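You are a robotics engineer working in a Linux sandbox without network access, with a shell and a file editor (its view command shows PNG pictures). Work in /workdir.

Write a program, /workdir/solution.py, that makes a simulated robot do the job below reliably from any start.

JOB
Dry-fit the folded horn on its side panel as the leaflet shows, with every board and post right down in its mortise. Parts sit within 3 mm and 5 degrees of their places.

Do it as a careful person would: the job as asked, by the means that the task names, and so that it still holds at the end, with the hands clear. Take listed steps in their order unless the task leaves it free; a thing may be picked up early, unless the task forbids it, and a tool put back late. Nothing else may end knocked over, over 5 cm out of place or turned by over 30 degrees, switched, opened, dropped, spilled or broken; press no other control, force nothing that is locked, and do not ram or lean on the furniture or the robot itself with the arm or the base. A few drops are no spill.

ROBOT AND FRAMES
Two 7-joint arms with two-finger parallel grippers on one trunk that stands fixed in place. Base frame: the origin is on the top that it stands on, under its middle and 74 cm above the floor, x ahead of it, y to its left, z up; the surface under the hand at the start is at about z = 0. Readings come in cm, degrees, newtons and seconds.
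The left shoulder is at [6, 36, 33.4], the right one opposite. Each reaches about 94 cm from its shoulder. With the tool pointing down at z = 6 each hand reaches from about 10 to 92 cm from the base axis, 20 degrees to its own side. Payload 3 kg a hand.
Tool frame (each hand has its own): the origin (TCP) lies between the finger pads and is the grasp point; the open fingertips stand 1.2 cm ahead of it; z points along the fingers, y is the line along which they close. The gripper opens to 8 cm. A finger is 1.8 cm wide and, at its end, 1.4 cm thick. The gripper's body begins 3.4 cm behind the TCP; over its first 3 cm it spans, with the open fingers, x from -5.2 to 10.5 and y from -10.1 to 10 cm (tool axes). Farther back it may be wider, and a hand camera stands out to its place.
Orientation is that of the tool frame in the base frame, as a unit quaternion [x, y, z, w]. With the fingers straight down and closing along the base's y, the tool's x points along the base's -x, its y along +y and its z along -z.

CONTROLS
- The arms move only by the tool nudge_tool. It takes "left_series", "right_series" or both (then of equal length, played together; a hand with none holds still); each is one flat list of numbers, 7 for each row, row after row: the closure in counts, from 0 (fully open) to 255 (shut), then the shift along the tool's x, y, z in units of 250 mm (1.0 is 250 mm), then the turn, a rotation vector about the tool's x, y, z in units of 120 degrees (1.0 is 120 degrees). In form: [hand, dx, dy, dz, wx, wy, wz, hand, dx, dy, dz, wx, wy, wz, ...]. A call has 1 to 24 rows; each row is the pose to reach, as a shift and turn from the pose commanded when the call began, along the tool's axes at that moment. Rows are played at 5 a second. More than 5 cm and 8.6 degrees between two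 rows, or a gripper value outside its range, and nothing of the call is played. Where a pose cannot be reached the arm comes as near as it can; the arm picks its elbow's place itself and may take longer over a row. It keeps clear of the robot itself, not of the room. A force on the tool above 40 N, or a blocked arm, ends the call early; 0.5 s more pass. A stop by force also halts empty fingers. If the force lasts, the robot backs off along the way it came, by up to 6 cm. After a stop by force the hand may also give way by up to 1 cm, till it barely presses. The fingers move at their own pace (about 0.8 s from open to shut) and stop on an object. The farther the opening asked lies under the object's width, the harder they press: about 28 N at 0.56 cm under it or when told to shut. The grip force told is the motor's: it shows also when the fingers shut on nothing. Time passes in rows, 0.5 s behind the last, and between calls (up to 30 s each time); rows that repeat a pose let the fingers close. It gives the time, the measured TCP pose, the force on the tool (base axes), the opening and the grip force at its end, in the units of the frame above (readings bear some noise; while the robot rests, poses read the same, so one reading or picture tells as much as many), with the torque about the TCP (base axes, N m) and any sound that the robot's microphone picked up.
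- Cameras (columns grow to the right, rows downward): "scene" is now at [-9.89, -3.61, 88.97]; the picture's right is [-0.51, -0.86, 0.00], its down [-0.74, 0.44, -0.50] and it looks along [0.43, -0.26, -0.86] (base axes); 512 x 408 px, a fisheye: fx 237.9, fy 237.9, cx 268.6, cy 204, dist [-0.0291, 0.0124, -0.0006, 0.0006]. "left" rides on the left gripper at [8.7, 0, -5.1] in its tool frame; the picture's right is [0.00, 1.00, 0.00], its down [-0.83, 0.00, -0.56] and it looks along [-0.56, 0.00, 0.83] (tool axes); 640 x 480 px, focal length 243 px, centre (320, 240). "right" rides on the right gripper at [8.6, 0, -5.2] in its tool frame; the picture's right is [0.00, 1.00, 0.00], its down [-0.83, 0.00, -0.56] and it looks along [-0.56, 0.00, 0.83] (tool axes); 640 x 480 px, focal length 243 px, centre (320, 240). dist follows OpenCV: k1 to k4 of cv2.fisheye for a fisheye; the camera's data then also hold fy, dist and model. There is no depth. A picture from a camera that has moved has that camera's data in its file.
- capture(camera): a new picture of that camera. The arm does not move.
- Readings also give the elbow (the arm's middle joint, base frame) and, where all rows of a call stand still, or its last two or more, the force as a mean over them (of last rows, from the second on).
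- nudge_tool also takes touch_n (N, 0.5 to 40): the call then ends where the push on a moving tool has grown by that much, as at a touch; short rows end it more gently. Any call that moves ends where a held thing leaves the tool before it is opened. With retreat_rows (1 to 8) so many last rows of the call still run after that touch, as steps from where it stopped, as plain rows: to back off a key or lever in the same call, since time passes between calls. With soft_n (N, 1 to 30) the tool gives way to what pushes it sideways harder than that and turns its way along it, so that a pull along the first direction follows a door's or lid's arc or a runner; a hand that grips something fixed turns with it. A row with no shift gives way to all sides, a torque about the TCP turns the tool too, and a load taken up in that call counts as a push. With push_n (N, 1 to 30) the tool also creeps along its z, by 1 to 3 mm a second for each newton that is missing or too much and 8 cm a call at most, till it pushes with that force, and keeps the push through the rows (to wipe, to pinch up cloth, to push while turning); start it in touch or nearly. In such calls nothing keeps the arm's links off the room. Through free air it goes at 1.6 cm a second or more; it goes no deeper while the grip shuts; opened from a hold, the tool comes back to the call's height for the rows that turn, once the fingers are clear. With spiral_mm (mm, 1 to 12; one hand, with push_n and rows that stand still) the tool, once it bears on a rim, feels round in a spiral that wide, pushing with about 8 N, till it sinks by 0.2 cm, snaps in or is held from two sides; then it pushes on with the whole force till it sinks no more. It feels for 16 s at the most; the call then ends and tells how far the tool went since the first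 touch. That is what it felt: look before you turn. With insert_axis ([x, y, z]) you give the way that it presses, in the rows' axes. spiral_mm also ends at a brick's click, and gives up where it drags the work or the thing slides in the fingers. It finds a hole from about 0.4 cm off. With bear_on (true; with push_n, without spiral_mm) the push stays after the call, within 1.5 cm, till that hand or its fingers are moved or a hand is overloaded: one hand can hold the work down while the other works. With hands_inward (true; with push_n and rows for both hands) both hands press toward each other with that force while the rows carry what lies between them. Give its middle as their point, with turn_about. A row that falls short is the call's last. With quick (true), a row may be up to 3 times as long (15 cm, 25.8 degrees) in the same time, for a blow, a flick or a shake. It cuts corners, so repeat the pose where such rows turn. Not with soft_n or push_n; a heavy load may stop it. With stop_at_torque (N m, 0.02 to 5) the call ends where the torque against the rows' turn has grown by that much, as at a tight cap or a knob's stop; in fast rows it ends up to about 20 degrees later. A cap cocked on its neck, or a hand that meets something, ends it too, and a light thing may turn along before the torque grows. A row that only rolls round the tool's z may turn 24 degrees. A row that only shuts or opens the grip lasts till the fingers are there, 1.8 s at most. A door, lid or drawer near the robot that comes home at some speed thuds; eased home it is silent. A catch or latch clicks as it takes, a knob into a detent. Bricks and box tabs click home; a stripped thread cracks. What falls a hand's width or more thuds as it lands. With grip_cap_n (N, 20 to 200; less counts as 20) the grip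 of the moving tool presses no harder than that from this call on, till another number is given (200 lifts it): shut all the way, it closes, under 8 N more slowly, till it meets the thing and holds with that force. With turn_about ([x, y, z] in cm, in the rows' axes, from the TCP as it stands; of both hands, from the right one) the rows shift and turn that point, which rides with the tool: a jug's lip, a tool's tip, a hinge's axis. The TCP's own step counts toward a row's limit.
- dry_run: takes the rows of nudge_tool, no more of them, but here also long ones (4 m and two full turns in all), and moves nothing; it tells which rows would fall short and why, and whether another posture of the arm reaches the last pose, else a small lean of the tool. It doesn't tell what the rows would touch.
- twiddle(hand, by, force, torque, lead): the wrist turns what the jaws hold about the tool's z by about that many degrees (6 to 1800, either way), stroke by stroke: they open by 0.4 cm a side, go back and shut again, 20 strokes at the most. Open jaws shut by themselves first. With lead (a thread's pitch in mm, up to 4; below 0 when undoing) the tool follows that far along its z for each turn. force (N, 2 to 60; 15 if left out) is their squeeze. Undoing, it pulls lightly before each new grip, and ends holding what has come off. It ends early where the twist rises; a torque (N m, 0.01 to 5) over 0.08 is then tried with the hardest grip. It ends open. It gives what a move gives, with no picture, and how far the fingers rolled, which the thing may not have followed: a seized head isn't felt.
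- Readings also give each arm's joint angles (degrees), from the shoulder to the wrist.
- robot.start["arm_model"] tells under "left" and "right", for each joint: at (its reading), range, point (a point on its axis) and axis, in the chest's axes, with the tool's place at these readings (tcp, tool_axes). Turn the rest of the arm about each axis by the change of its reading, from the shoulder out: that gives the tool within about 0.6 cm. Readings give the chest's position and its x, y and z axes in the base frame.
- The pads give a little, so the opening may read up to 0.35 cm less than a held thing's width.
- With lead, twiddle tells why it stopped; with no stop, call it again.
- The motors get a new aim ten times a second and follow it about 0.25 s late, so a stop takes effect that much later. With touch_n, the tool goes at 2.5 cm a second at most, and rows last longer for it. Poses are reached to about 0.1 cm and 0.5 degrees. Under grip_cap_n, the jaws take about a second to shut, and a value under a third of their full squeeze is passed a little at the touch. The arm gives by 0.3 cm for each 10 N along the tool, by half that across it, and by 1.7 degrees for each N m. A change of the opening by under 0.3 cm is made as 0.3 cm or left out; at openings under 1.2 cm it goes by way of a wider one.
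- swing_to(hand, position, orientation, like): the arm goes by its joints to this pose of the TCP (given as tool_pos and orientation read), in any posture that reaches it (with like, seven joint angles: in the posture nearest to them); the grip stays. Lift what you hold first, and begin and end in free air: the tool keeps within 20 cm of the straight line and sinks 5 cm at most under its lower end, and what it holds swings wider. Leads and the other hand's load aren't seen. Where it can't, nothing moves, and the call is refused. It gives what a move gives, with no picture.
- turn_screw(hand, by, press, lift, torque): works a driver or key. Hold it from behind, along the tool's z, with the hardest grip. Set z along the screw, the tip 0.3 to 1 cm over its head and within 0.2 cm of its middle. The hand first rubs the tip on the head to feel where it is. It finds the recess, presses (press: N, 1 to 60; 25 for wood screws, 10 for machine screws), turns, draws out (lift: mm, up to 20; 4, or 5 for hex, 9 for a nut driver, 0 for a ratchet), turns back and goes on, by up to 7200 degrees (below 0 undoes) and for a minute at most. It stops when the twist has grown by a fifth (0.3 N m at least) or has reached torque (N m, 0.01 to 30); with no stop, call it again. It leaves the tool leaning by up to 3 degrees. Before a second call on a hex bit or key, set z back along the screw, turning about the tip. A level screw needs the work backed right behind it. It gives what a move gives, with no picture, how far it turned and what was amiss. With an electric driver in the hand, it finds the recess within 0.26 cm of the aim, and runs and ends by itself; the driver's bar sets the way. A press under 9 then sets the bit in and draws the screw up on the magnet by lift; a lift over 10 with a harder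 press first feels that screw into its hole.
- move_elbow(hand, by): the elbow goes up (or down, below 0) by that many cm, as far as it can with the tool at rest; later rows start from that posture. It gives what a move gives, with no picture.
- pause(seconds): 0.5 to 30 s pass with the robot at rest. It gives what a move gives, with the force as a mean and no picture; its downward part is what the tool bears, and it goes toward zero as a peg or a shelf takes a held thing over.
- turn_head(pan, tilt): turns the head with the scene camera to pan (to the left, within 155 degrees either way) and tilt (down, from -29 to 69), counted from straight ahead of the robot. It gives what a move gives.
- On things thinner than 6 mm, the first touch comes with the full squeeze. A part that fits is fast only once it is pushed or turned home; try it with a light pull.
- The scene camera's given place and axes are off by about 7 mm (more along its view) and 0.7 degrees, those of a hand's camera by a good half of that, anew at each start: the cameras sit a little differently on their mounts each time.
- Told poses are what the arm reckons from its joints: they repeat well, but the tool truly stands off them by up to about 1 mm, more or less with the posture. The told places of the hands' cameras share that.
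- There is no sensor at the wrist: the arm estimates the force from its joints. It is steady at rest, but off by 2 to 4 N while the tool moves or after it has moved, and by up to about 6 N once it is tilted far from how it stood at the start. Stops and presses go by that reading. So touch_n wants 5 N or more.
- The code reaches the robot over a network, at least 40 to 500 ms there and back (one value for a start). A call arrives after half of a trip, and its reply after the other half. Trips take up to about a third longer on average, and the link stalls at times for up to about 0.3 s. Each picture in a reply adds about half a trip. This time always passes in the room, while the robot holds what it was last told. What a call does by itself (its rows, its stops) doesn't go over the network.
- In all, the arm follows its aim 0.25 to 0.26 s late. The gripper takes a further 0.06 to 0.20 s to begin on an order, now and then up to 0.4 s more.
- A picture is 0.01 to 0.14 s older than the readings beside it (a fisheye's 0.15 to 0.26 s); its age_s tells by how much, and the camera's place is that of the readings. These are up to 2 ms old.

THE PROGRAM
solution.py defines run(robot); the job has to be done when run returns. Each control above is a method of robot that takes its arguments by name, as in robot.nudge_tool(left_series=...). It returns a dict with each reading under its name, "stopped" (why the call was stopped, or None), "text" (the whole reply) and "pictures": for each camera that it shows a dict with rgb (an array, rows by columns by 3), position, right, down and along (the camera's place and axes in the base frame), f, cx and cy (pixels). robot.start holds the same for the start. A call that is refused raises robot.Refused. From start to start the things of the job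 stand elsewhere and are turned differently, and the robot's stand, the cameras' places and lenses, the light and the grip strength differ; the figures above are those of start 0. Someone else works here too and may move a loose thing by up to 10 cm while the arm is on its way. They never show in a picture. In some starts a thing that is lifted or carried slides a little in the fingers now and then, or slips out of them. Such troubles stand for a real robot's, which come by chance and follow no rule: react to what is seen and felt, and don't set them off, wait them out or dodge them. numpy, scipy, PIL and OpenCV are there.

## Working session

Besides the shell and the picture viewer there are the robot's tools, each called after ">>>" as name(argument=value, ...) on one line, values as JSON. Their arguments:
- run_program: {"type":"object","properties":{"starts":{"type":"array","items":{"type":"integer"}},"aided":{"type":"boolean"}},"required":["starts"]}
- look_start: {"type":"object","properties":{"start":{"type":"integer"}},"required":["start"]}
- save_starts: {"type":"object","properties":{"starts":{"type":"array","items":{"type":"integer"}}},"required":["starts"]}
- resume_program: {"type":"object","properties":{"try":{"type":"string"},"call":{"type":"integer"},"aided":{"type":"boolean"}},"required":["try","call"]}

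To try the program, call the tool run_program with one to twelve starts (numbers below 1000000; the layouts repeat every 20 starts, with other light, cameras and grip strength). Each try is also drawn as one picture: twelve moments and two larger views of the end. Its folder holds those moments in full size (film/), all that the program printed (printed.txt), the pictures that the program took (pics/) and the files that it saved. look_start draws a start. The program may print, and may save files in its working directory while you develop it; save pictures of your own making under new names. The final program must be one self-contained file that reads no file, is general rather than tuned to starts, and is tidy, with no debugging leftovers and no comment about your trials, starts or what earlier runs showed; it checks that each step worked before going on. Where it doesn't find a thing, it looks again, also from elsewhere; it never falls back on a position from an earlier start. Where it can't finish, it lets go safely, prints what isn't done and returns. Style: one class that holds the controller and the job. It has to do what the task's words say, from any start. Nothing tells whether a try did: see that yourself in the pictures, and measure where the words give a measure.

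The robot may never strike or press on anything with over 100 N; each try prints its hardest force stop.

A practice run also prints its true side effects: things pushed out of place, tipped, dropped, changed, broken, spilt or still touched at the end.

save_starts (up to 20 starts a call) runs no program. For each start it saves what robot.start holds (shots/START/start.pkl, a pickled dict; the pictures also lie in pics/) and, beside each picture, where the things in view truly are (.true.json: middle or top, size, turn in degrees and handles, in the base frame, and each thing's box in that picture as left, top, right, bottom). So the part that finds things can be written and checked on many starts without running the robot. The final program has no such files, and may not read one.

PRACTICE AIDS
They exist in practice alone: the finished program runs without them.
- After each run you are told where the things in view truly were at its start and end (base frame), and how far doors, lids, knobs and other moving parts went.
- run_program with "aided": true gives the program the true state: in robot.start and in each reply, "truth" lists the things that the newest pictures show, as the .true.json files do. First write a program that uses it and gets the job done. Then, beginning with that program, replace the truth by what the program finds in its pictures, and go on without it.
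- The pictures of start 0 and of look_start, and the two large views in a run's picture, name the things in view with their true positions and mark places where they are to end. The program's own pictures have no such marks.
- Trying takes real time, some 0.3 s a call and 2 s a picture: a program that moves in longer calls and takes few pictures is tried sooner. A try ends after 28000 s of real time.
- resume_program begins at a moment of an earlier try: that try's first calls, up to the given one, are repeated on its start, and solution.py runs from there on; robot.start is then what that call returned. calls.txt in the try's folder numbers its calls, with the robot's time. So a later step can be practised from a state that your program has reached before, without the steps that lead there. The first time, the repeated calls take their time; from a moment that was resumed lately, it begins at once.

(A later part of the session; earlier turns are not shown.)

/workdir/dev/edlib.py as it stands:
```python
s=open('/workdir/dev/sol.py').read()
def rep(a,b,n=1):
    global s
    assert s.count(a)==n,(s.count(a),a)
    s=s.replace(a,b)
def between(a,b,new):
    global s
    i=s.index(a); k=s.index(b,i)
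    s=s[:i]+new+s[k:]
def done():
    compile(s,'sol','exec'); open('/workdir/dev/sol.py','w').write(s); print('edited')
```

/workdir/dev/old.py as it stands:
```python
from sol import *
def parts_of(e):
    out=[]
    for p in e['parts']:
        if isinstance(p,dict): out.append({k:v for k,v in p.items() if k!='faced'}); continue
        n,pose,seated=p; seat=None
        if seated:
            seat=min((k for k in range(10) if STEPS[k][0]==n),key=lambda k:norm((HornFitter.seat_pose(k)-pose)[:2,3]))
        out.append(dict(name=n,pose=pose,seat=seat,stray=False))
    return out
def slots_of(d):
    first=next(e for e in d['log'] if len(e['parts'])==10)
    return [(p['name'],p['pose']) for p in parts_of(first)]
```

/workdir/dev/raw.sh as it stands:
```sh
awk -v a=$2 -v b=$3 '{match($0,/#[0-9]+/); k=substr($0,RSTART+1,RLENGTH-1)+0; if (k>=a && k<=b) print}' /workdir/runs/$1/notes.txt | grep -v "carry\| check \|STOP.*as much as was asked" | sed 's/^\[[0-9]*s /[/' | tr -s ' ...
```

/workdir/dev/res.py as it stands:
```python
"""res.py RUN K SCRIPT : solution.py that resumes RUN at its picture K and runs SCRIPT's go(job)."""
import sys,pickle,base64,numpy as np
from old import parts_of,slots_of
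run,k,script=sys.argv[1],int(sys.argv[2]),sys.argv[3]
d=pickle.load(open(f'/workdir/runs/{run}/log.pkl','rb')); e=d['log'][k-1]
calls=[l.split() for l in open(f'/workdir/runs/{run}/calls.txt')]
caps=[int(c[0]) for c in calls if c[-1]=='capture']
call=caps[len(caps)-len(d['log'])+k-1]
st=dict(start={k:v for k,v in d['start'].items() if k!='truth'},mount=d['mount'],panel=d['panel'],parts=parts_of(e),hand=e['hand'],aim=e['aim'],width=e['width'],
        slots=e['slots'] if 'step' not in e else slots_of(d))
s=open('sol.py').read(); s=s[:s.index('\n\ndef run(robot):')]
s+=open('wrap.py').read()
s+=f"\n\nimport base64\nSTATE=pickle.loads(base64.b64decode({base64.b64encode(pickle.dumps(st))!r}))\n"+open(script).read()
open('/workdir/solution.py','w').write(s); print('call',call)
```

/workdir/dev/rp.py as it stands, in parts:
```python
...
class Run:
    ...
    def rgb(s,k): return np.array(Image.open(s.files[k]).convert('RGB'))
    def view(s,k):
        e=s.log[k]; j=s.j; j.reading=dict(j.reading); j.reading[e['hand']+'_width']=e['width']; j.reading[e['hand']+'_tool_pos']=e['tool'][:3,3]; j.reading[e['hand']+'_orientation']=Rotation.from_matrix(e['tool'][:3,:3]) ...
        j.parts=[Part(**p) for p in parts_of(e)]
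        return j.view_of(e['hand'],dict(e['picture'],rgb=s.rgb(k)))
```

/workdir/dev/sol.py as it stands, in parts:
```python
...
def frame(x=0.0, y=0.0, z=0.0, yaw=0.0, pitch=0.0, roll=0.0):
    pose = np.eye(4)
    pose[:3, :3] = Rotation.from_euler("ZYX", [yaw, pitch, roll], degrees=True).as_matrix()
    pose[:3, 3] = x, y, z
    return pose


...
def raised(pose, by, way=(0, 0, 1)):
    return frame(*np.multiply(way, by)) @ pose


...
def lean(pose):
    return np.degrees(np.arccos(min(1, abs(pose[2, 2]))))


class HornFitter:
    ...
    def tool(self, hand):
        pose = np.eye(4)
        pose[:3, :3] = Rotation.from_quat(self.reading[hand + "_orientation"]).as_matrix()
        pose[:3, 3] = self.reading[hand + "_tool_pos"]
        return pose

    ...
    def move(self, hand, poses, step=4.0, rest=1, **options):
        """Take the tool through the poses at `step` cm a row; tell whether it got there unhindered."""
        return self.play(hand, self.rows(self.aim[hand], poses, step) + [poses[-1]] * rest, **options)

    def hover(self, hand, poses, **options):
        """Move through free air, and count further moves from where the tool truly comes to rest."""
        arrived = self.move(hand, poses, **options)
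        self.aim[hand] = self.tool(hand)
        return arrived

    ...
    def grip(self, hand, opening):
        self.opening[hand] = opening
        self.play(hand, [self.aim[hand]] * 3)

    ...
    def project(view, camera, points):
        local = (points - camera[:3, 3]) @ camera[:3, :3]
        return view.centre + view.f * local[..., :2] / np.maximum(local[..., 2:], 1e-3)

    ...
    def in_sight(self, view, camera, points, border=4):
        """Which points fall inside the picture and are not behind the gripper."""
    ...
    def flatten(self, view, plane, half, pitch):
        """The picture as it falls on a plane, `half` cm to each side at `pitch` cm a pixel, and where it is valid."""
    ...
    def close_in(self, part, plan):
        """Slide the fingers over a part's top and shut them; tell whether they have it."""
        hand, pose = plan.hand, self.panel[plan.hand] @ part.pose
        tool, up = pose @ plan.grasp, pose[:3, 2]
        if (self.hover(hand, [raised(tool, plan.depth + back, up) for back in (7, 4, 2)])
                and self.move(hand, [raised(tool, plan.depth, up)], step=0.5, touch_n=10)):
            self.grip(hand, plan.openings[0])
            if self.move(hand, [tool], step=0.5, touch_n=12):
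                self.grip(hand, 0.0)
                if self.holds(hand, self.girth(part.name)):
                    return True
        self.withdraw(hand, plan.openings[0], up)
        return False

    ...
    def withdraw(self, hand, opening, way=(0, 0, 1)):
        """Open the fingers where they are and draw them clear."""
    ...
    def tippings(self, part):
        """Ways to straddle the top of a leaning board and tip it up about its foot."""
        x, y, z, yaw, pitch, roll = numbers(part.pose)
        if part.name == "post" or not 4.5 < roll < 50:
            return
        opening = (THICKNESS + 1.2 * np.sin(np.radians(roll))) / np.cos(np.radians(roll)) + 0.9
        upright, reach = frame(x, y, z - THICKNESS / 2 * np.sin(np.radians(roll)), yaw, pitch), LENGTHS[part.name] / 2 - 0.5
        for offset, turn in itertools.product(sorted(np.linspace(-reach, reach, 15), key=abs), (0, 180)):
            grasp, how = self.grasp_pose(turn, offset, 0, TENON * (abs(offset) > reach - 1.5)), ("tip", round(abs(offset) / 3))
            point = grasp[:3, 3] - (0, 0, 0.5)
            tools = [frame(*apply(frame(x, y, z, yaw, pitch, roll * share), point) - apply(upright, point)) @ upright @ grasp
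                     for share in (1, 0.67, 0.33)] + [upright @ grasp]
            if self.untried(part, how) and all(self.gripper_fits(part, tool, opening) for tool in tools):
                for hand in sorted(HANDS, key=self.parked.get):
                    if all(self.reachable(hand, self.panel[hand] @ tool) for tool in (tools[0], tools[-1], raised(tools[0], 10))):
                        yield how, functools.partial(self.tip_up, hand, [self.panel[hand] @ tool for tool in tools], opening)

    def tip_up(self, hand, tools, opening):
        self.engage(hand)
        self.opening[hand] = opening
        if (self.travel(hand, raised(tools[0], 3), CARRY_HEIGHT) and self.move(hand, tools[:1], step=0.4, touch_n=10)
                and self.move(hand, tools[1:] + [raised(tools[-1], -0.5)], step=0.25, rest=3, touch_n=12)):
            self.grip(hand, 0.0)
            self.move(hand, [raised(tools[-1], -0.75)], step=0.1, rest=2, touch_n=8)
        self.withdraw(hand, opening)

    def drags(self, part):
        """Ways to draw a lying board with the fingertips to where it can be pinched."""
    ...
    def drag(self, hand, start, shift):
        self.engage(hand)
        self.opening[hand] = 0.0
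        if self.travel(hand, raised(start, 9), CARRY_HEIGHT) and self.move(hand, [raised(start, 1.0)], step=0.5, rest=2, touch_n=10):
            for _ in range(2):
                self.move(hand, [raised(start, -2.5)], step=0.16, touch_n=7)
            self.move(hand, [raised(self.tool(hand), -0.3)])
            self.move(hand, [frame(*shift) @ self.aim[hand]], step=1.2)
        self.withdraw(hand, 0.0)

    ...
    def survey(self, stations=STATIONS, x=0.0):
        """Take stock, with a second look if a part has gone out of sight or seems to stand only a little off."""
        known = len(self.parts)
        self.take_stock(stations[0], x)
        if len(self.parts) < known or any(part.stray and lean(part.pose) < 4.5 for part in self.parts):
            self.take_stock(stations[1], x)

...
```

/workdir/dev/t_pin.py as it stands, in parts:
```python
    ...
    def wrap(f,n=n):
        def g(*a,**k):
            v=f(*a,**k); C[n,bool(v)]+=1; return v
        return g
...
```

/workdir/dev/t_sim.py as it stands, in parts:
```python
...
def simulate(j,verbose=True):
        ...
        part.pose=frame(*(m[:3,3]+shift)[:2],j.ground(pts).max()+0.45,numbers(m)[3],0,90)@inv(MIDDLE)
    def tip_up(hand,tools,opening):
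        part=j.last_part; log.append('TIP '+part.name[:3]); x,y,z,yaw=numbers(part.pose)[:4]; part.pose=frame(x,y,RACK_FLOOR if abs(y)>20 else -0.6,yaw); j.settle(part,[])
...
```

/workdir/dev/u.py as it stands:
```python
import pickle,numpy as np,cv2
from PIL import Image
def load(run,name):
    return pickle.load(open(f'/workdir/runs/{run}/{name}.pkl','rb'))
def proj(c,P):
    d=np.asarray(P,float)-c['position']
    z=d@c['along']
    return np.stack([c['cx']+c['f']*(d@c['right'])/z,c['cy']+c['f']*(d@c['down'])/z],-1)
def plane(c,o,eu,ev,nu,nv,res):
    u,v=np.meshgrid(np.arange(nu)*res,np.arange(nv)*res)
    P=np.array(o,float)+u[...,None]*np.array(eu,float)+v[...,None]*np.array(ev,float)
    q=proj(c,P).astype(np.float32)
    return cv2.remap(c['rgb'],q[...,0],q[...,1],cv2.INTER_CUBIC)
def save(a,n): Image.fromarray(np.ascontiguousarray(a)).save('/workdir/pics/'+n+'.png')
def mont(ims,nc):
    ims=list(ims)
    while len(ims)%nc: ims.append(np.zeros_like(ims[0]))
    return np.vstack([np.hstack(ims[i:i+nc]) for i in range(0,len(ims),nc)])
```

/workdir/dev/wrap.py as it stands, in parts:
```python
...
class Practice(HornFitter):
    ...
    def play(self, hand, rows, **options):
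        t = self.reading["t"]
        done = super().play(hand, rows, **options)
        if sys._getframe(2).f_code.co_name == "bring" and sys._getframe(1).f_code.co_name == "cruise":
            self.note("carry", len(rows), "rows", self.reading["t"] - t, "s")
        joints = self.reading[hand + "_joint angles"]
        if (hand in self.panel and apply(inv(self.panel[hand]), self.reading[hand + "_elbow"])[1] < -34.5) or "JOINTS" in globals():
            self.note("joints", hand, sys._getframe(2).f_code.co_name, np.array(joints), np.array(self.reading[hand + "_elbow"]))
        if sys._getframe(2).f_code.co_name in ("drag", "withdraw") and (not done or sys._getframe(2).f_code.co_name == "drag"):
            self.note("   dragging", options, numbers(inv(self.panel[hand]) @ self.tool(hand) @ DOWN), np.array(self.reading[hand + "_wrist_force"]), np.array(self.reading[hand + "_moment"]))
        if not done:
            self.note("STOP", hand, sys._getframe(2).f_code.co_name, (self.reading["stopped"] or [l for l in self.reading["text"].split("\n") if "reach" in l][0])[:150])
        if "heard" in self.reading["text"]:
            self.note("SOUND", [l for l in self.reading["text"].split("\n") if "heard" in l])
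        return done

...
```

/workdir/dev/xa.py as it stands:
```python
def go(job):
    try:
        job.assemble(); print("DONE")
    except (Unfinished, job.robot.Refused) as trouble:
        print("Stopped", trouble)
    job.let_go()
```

```bash
cd /workdir/dev; python3 - <<'E'
from edlib import *
rep("""            for _ in range(2):
                self.move(hand, [raised(start, -2.5)], step=0.16, touch_n=7)
            self.move(hand, [raised(self.tool(hand), -0.3)])
            self.move(hand, [frame(*shift) @ self.aim[hand]], step=1.2)
""","""            self.move(hand, [raised(start, -2.5)], step=0.16, touch_n=7)
            self.hover(hand, [self.aim[hand]], rest=3, push_n=9)
            self.hover(hand, [frame(*shift) @ self.aim[hand]], step=0.5, push_n=9)
""")
rep("functools.partial(self.tip_up, hand, [self.panel[hand] @ tool for tool in tools], opening)","functools.partial(self.tip_up, part, upright, hand, [self.panel[hand] @ tool for tool in tools], opening)")
rep("def tip_up(self, hand, tools, opening):","def tip_up(self, part, upright, hand, tools, opening):")
rep("""            self.grip(hand, 0.0)
            self.move(hand, [raised(tools[-1], -0.75)], step=0.1, rest=2, touch_n=8)
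""","""            self.grip(hand, 0.0)
            self.move(hand, [raised(tools[-1], -0.75)], step=0.1, rest=2, touch_n=8)
            part.pose = upright
""")
rep('''"""Take stock, with a second look if a part has gone out of sight or seems to stand only a little off."""''','''"""Take stock, with a second look if a part has gone out of sight, was hard to make out or seems only a little off."""''')
rep("any(part.stray and lean(part.pose) < 4.5 for part in self.parts)","any(part.stray and (part.doubtful or lean(part.pose) < 4.5) for part in self.parts)")
done()
E
sed -i 's/def tip_up(hand,tools,opening)/def tip_up(part,upright,hand,tools,opening)/' t_sim.py
python3 - <<'E'
s=open('/workdir/dev/wrap.py').read()
s=s.replace('''        if sys._getframe(2).f_code.co_name in ("drag", "withdraw") and (not done or sys._getframe(2).f_code.co_name == "drag"):''','''        if "drag" in (sys._getframe(2).f_code.co_name, sys._getframe(3).f_code.co_name):''')
open('/workdir/dev/wrap.py','w').write(s)
E
grep -n "tip_up\|touch_n=12)):" sol.py | cut -c1-170; python3 res.py 051_start114 47 xa.py
```

```text
edited
1541:                        yield how, functools.partial(self.tip_up, part, upright, hand, [self.panel[hand] @ tool for tool in tools], opening)
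1543:    def tip_up(self, part, upright, hand, tools, opening):
1547:                and self.move(hand, tools[1:] + [raised(tools[-1], -0.5)], step=0.25, rest=3, touch_n=12)):
call 156
```

```bash
cd /workdir/dev; python3 - <<'E'
from edlib import *
rep("""            part.pose = upright
        self.withdraw(hand, opening)
""","""        self.withdraw(hand, opening)
        part.pose = upright
""")
done()
E
python3 res.py 051_start114 47 xa.py
```

```text
edited
call 156
```

>>> resume_program(try="051_start114", call=156, aided=true)

```text
start 114: the program ran to its end; ended at 827 s after 275 calls; force stops 2, the hardest at 40 N; side effects: none; picture: runs/052_start114/film.png
truly, at the start (base frame, cm): spine board middle [29.0, 26.4, 5.0], turned 0.0 degrees; long divider middle [29.0, 19.2, 5.0], turned 0.0 degrees; medium divider middle [29.0, -33.2, 5.0], turned 0.0 degrees; short divider middle [24.0, -29.6, 5.0], turned 0.0 degrees; deflector board middle [24.0, 15.6, 5.0], turned 0.0 degrees; baffle board middle [29.0, -36.8, 5.0], turned 0.0 degrees; end board middle [29.0, 22.8, 5.0], turned 0.0 degrees; end board middle [29.0, -40.4, 5.0], turned 0.0 degrees; beech brace post middle [36.0, 15.6, 5.0], turned 90.0 degrees; beech brace post middle [36.0, -29.6, 5.0], turned 90.0 degrees; leaflet middle [53.2, -8.8, 13.3], turned -87.0 degrees; ceramic resistor middle [37.5, 41.0, 1.5], turned -90.0 degrees; red capacitor middle [37.6, 49.0, 2.5], turned -90.0 degrees; ceramic resistor middle [31.8, 41.0, 1.5], turned -90.0 degrees; yellow capacitor middle [31.9, 49.0, 2.2], turned -90.0 degrees; blue capacitor middle [26.0, 49.0, 2.0], turned -90.0 degrees
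truly, at the end (base frame, cm): spine board middle [38.9, -7.0, 5.3], turned 90.0 degrees; long divider middle [27.9, -1.0, 5.3], turned 0.0 degrees; medium divider middle [31.6, -47.8, 2.5], turned 15.0 degrees; short divider middle [24.0, -29.6, 5.0], turned 0.0 degrees; deflector board middle [24.0, 15.6, 5.0], turned 0.0 degrees; baffle board middle [29.5, -45.0, 2.1], turned 2.0 degrees; end board middle [29.0, 22.8, 5.0], turned 0.0 degrees; end board middle [29.1, -44.6, 1.3], turned 1.0 degrees; beech brace post middle [36.0, 15.6, 5.0], turned 90.0 degrees; beech brace post middle [36.0, -29.6, 5.0], turned 90.0 degrees; leaflet middle [53.9, 72.0, 13.3], turned -90.0 degrees; red capacitor middle [37.6, 49.0, 2.5], turned -90.0 degrees; yellow capacitor middle [31.9, 49.0, 2.2], turned -90.0 degrees; crossover board middle [29.0, 72.0, 2.7], turned -90.0 degrees; blue capacitor middle [26.0, 49.0, 2.0], turned -90.0 degrees; cartridge fuse middle [20.3, 49.0, 1.8], turned -90.0 degrees
Stopped no way was found to go on
```

```bash
cd /workdir/dev; grep -h "dragging\|REMEDY\|found \(end\|baf\|med\)\|limit\|MAKE" /workdir/runs/052_start114/notes.txt | sed 's/^\[[0-9]*s /[/' | tr -s ' ' | cut -c1-120 | head -44
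```

```text
[#11] found medium divider [ 0.04 -37.44 1.58 -2.92 0.44 99.22] 0.72
[#11] found end board [ 15.28 -2.52 6.41 -88.32 -0.91 94.13] 0.6
[#23] found medium divider [ 0.02 -37.33 1.73 -3.07 0.55 99.39] 0.86
[#23] found baffle [ 13.08 -1.99 1.52 -87.26 0.05 20.91] 0.71
[#23] REMEDY medium divider ('drag', 45, True)
[#23] dragging {} [ 2.94 -35.53 13.02 -45.26 14.78 -0.05] [0.5 3.1 1.5] [-0.39 -0.02 0.08]
[#23] dragging {'touch_n': 10} [ 2.94 -35.35 5.06 -45.1 15.17 0.3 ] [-0.2 2.1 3.6] [-0.32 -0.04 0.09]
[#23] dragging {'touch_n': 7} [ 2.88 -35.39 3.89 -45.1 15.17 0.3 ] [0.1 2.6 5.9] [-0.03 0.05 0.03]
[#23] dragging {'push_n': 9} [ 2.97 -35.33 3.88 -44.95 15.05 0.63] [-1.1 1.4 2.5] [-0.25 -0.08 0.06]
[#23] STOP right hover stopped in row 3 (right hand): the force on the tool passed its limit at 40 N (the readings are f
[#23] dragging {'push_n': 9} [ 3.57 -34.49 3.67 -44.97 15.12 0.47] [0.7 1.4 0.4] [-0.18 0.05 0.08]
[#23] STOP right hover stopped in row 4 (right hand): the force on the tool passed its limit at 40 N (the readings are f
[#23] dragging {} [ 3.58 -34.5 3.7 -44.95 15.05 0.63] [0.6 1.4 0.4] [-0.19 0.03 0.07]
[#23] dragging {} [ 3.58 -34.5 3.7 -44.95 15.05 0.63] [0.6 1.5 0.4] [-0.19 0.04 0.08]
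[#23] dragging {} [ 3.57 -34.49 8.24 -44.95 15.05 0.63] [1.6 2.4 1. ] [-0.25 0.11 -0.03]
[#23] dragging {} [ 3.59 -34.49 18.14 -45.11 14.92 0.29] [0.8 1.6 1.2] [-0.28 -0.05 -0.1 ]
[#34] found medium divider [ 2.55 -40.79 1.01 14.77 -2.73 99.84] 0.9
[#34] found end board [ 0.06 -37.58 -0.18 1.11 -0.21 -80.41] 0.73
[#34] found baffle [ 16.6 -4.74 3.72 -86.52 1.18 -44.77] 0.52
[#46] found medium divider [ 2.58 -40.82 1.01 14.62 -2.7 99.9 ] 0.9
[#46] found end board [ 0.09 -37.55 -0.14 -178.93 0.08 79.83] 0.78
[#58] found medium divider [ 2.58 -40.78 1.08 14.76 -2.95 100.09] 0.92
[#58] found end board [ 0.11 -37.56 -0.16 -178.89 0.01 79.45] 0.72
[#69] found medium divider [ 2.57 -40.73 1.13 14.78 -2.76 99.93] 0.84
[#69] found baffle [ 0.51 -37.95 0.68 -178.26 0.28 79.77] 0.71
[#69] found end board [ 0.11 -37.53 -0.08 -178.84 0.23 80.38] 0.71
[#79] found medium divider [ 2.56 -40.82 0.97 14.78 -2.84 99.65] 0.91
[#79] found baffle [ 0.48 -37.99 0.58 1.76 -0.37 100.16] 0.83
[#79] found end board [ 0.07 -37.61 -0.19 -179. -0. 81. ] 0.79
[#90] found medium divider [ 2.58 -40.81 1. 14.78 -2.86 99.84] 0.85
[#90] found baffle [ 0.5 -38. 0.58 1.77 -0.45 100.23] 0.78
[#90] found end board [ 0.11 -37.59 -0.17 -178.67 0.5 80.73] 0.72
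[#102] found medium divider [ 2.58 -40.78 1.02 14.74 -2.66 99.93] 0.93
[#102] found baffle [ 0.5 -37.97 0.61 1.74 -0.28 100.38] 0.85
[#102] found end board [ 0.11 -37.48 -0.15 1.26 0.35 100.87] 0.81
```

```bash
cd /workdir/dev; python3 - <<'E'
from edlib import *
rep("""            self.move(hand, [raised(start, -2.5)], step=0.16, touch_n=7)
            self.hover(hand, [self.aim[hand]], rest=3, push_n=9)
            self.hover(hand, [frame(*shift) @ self.aim[hand]], step=0.5, push_n=9)
""","""            for _ in range(2):
                self.move(hand, [raised(start, -2.5)], step=0.16, touch_n=7)
            self.move(hand, [raised(self.tool(hand), -0.3)])
            self.move(hand, [frame(*shift) @ self.aim[hand]], step=1.2)
""")
done()
E
python3 - <<'E'
import glob,re,os
seen=set(); n=0; carries=0
for f in sorted(glob.glob('/workdir/runs/0[2-9]*/notes.txt')):
    L=open(f).read().split('\n'); name=f.split('/')[-2]; n+=1; last=''
    for i,l in enumerate(L):
        if '] plan ' in l: last=' '.join(l.split('] plan ')[1].split(' (')[0].split()); carries+=1
        if 'left the tool' in l:
            fn=l.split('STOP ')[1].split()[1]; row=re.search(r'row (\d+)',l).group(1)
            after=[]; k=None
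            for m in L[i+1:i+40]:
                if '] found ' in m:
                    kk=m.split(']')[0]
                    if k and kk!=k: break
                    k=kk; v=[float(x) for x in re.search(r'\[([-\d\. e+]+)\] [\d.]+$',m).group(1).split()]
                    after.append(m.split('found ')[1][:3]+f'({v[0]:.0f},{v[1]:.0f},{v[2]:.1f})')
                elif '] plan' in m or 'REMEDY' in m: break
            key=(name.split('_')[1],last,fn,row)
            if key not in seen and fn!='pinch_up': seen.add(key); print(name,last,fn,row,*after[:5])
print(n,'runs',carries,'carries')
E
```

```text
edited
029_start62 short divider left fly 5 sho(-1,-17,0.4)
031_start72  travel 10 spi(8,-1,0.5)
031_start72 long divider right fly 4 lon(-1,19,1.2) pos(10,17,0.7)
035_start76 spine right fly 8 spi(-0,33,3.8)
035_start78 spine right fly 18 spi(6,2,0.5)
035_start80 baffle left fly 8 baf(-1,33,3.3)
040_start76 post left fly 5 pos(3,17,-0.3)
047_start82 short divider left bring 3 sho(-3,-4,3.8)
047_start86 short divider left fly 11 sho(3,-8,0.5)
047_start95 spine right fly 8 spi(-0,33,3.5)
047_start95 post left fly 8 pos(7,23,3.4)
71 runs 790 carries
```

```bash
cd /workdir; ls -la pics | head -40; ls runs | head -12
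```

```text
total 10016
drwxr-xr-x 2 agent agent    4096 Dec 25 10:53 .
drwxr-xr-x 7 agent agent    4096 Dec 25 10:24 ..
-rw-r--r-- 1 agent agent  528678 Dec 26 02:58 a.png
-rw-r--r-- 1 agent agent 1018113 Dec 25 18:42 b.png
-rw-r--r-- 1 agent agent  536222 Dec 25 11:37 m1.png
-rw-r--r-- 1 agent agent 3953180 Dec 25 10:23 m_right.png
-rw-r--r-- 1 agent agent 4199399 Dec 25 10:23 m_scene.png
002_start1
003_start0
004_start0
005_start0
006_start0
007_start0
007_start2
008_start11
008_start15
008_start16
008_start2
008_start3
```

```bash
cd /workdir/dev; python3 - <<'E'
from rp import *
r=Run('047_start89'); j=r.j
# leaflet plane in the panel frame: x = 18.3 + 0.58 z
best=[]
for k in range(1,len(r.log)):
    e=r.log[k]
    if e['panel'] is None: continue
    v=r.view(k); pts=np.array([(18.5+0.58*z,y,z) for y in np.linspace(-20,18,12) for z in np.linspace(0,22,8)])
    px=j.project(v,v.eye,pts); vis=j.in_sight(v,v.eye,pts)
    best.append((vis.mean(),k))
print(sorted(best)[-6:])
plane=frame(18.5+0.58*11,-2,11)@frame(yaw=-90)@frame(roll=60)
ims=[]
for _,k in sorted(best)[-2:]:
    v=r.view(k); h=r.log[k]['hand']; v.image=np.float32(r.rgb(k))
    im,valid=j.flatten(v,j.panel[h]@plane,(24,15),0.04); ims.append(np.uint8(np.clip(im[::-1],0,255)))
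save(np.vstack(ims),'a')
E
```

```text
[(np.float64(0.4166666666666667), 47), (np.float64(0.4270833333333333), 16), (np.float64(0.4270833333333333), 19), (np.float64(0.4270833333333333), 28), (np.float64(0.46875), 50), (np.float64(0.5), 2)]
```

View /workdir/pics/a.png

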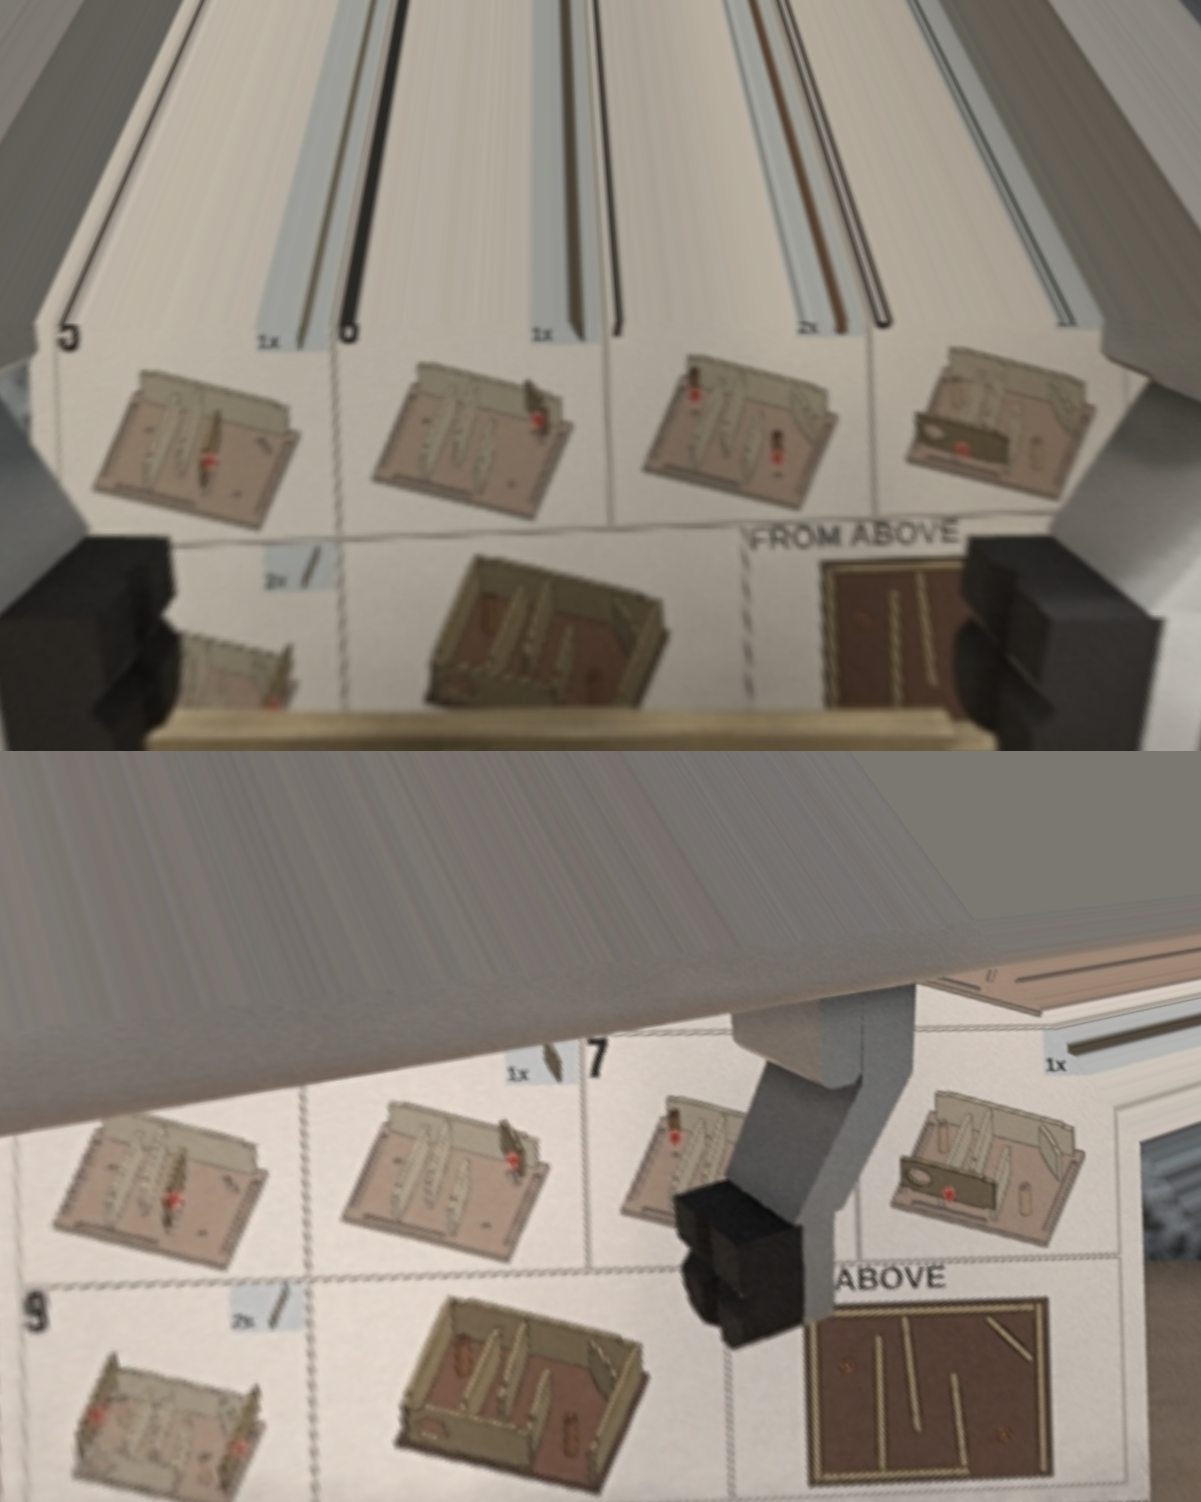

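```bash
cd /workdir/dev; ls; wc -l sol.py; cat clean.py; cat build.sh
```

```text
ba0.py
ba1.npy
ba1.py
build.sh
clean.py
det.py
e.py
ed1.py
edlib.py
ev.sh
exp1.py
exp2.py
exp3.py
exp4.py
exp5.py
final_v6.py
flt.py
ik0.py
last.sh
lib0.py
mv.py
n.sh
old.py
plan0.py
raw.sh
res.py
rp.py
sol.py
sol_v1.py
sol_v2.py
sol_v3.py
sol_v4.py
sol_v5a.py
sol_v5b.py
sol_v6.py
sol_v7a.py
sol_v7b.py
sol_v7c.py
sol_v7d.py
stats.py
t_air.py
t_cal.py
t_col.py
t_dbg.py
t_dbg2.py
t_dbg3.py
t_drift.py
t_f3.py
t_face.py
t_find.py
t_find2.py
t_g.py
t_hand.py
t_hand2.py
t_ho.py
t_ho2.py
t_hover.py
t_k2.py
t_knock.py
t_lag.py
t_nb.py
t_panel.py
t_ph.py
t_pin.py
t_plan.py
t_plan2.py
t_post.py
t_prof.py
t_pv.py
t_retry.py
t_room.py
t_sim.py
t_stock.py
t_surv.py
t_surv0.py
t_sw.py
t_sw2.py
t_wall.py
u.py
v1.py
wall.py
wrap.py
wrap_aided.py
x1.py
x2.py
xa.py
xd.py
xe.py
xg.py
xk.py
xl.py
xm.py
xs.py
xt.py
1756 sol.py
import re, subprocess, sys
s = open('/workdir/dev/sol.py').read()
s = s.replace('''    def note(self, *items):
        pass

''', '')
s = re.sub(r'^ *self\.note\(.*\)\n', '', s, flags=re.M)
s = s.replace(''' for way in ways],
                                      how=(ways[0][1], flip, *ways[0][2:], depth))''', ' for way in ways])')
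assert 'note(' not in s and 'plan.how' not in s and 'how=(' not in s
open('/workdir/solution.py', 'w').write(s)
print(subprocess.run([sys.executable, '-c', 'import solution; print("clean built")'], cwd='/workdir', capture_output=True, text=True))
cd /workdir; python3 - "$1" <<'PY'
import sys
s=open('dev/sol.py').read()
s=s[:s.index('\n\ndef run(robot):')]
open('solution.py','w').write(s+open('dev/wrap.py').read().replace('DROPS = {}','DROPS = '+(sys.argv[1] or '{}')))
PY
python3 -c "import solution; print('built', solution.DROPS)"
```

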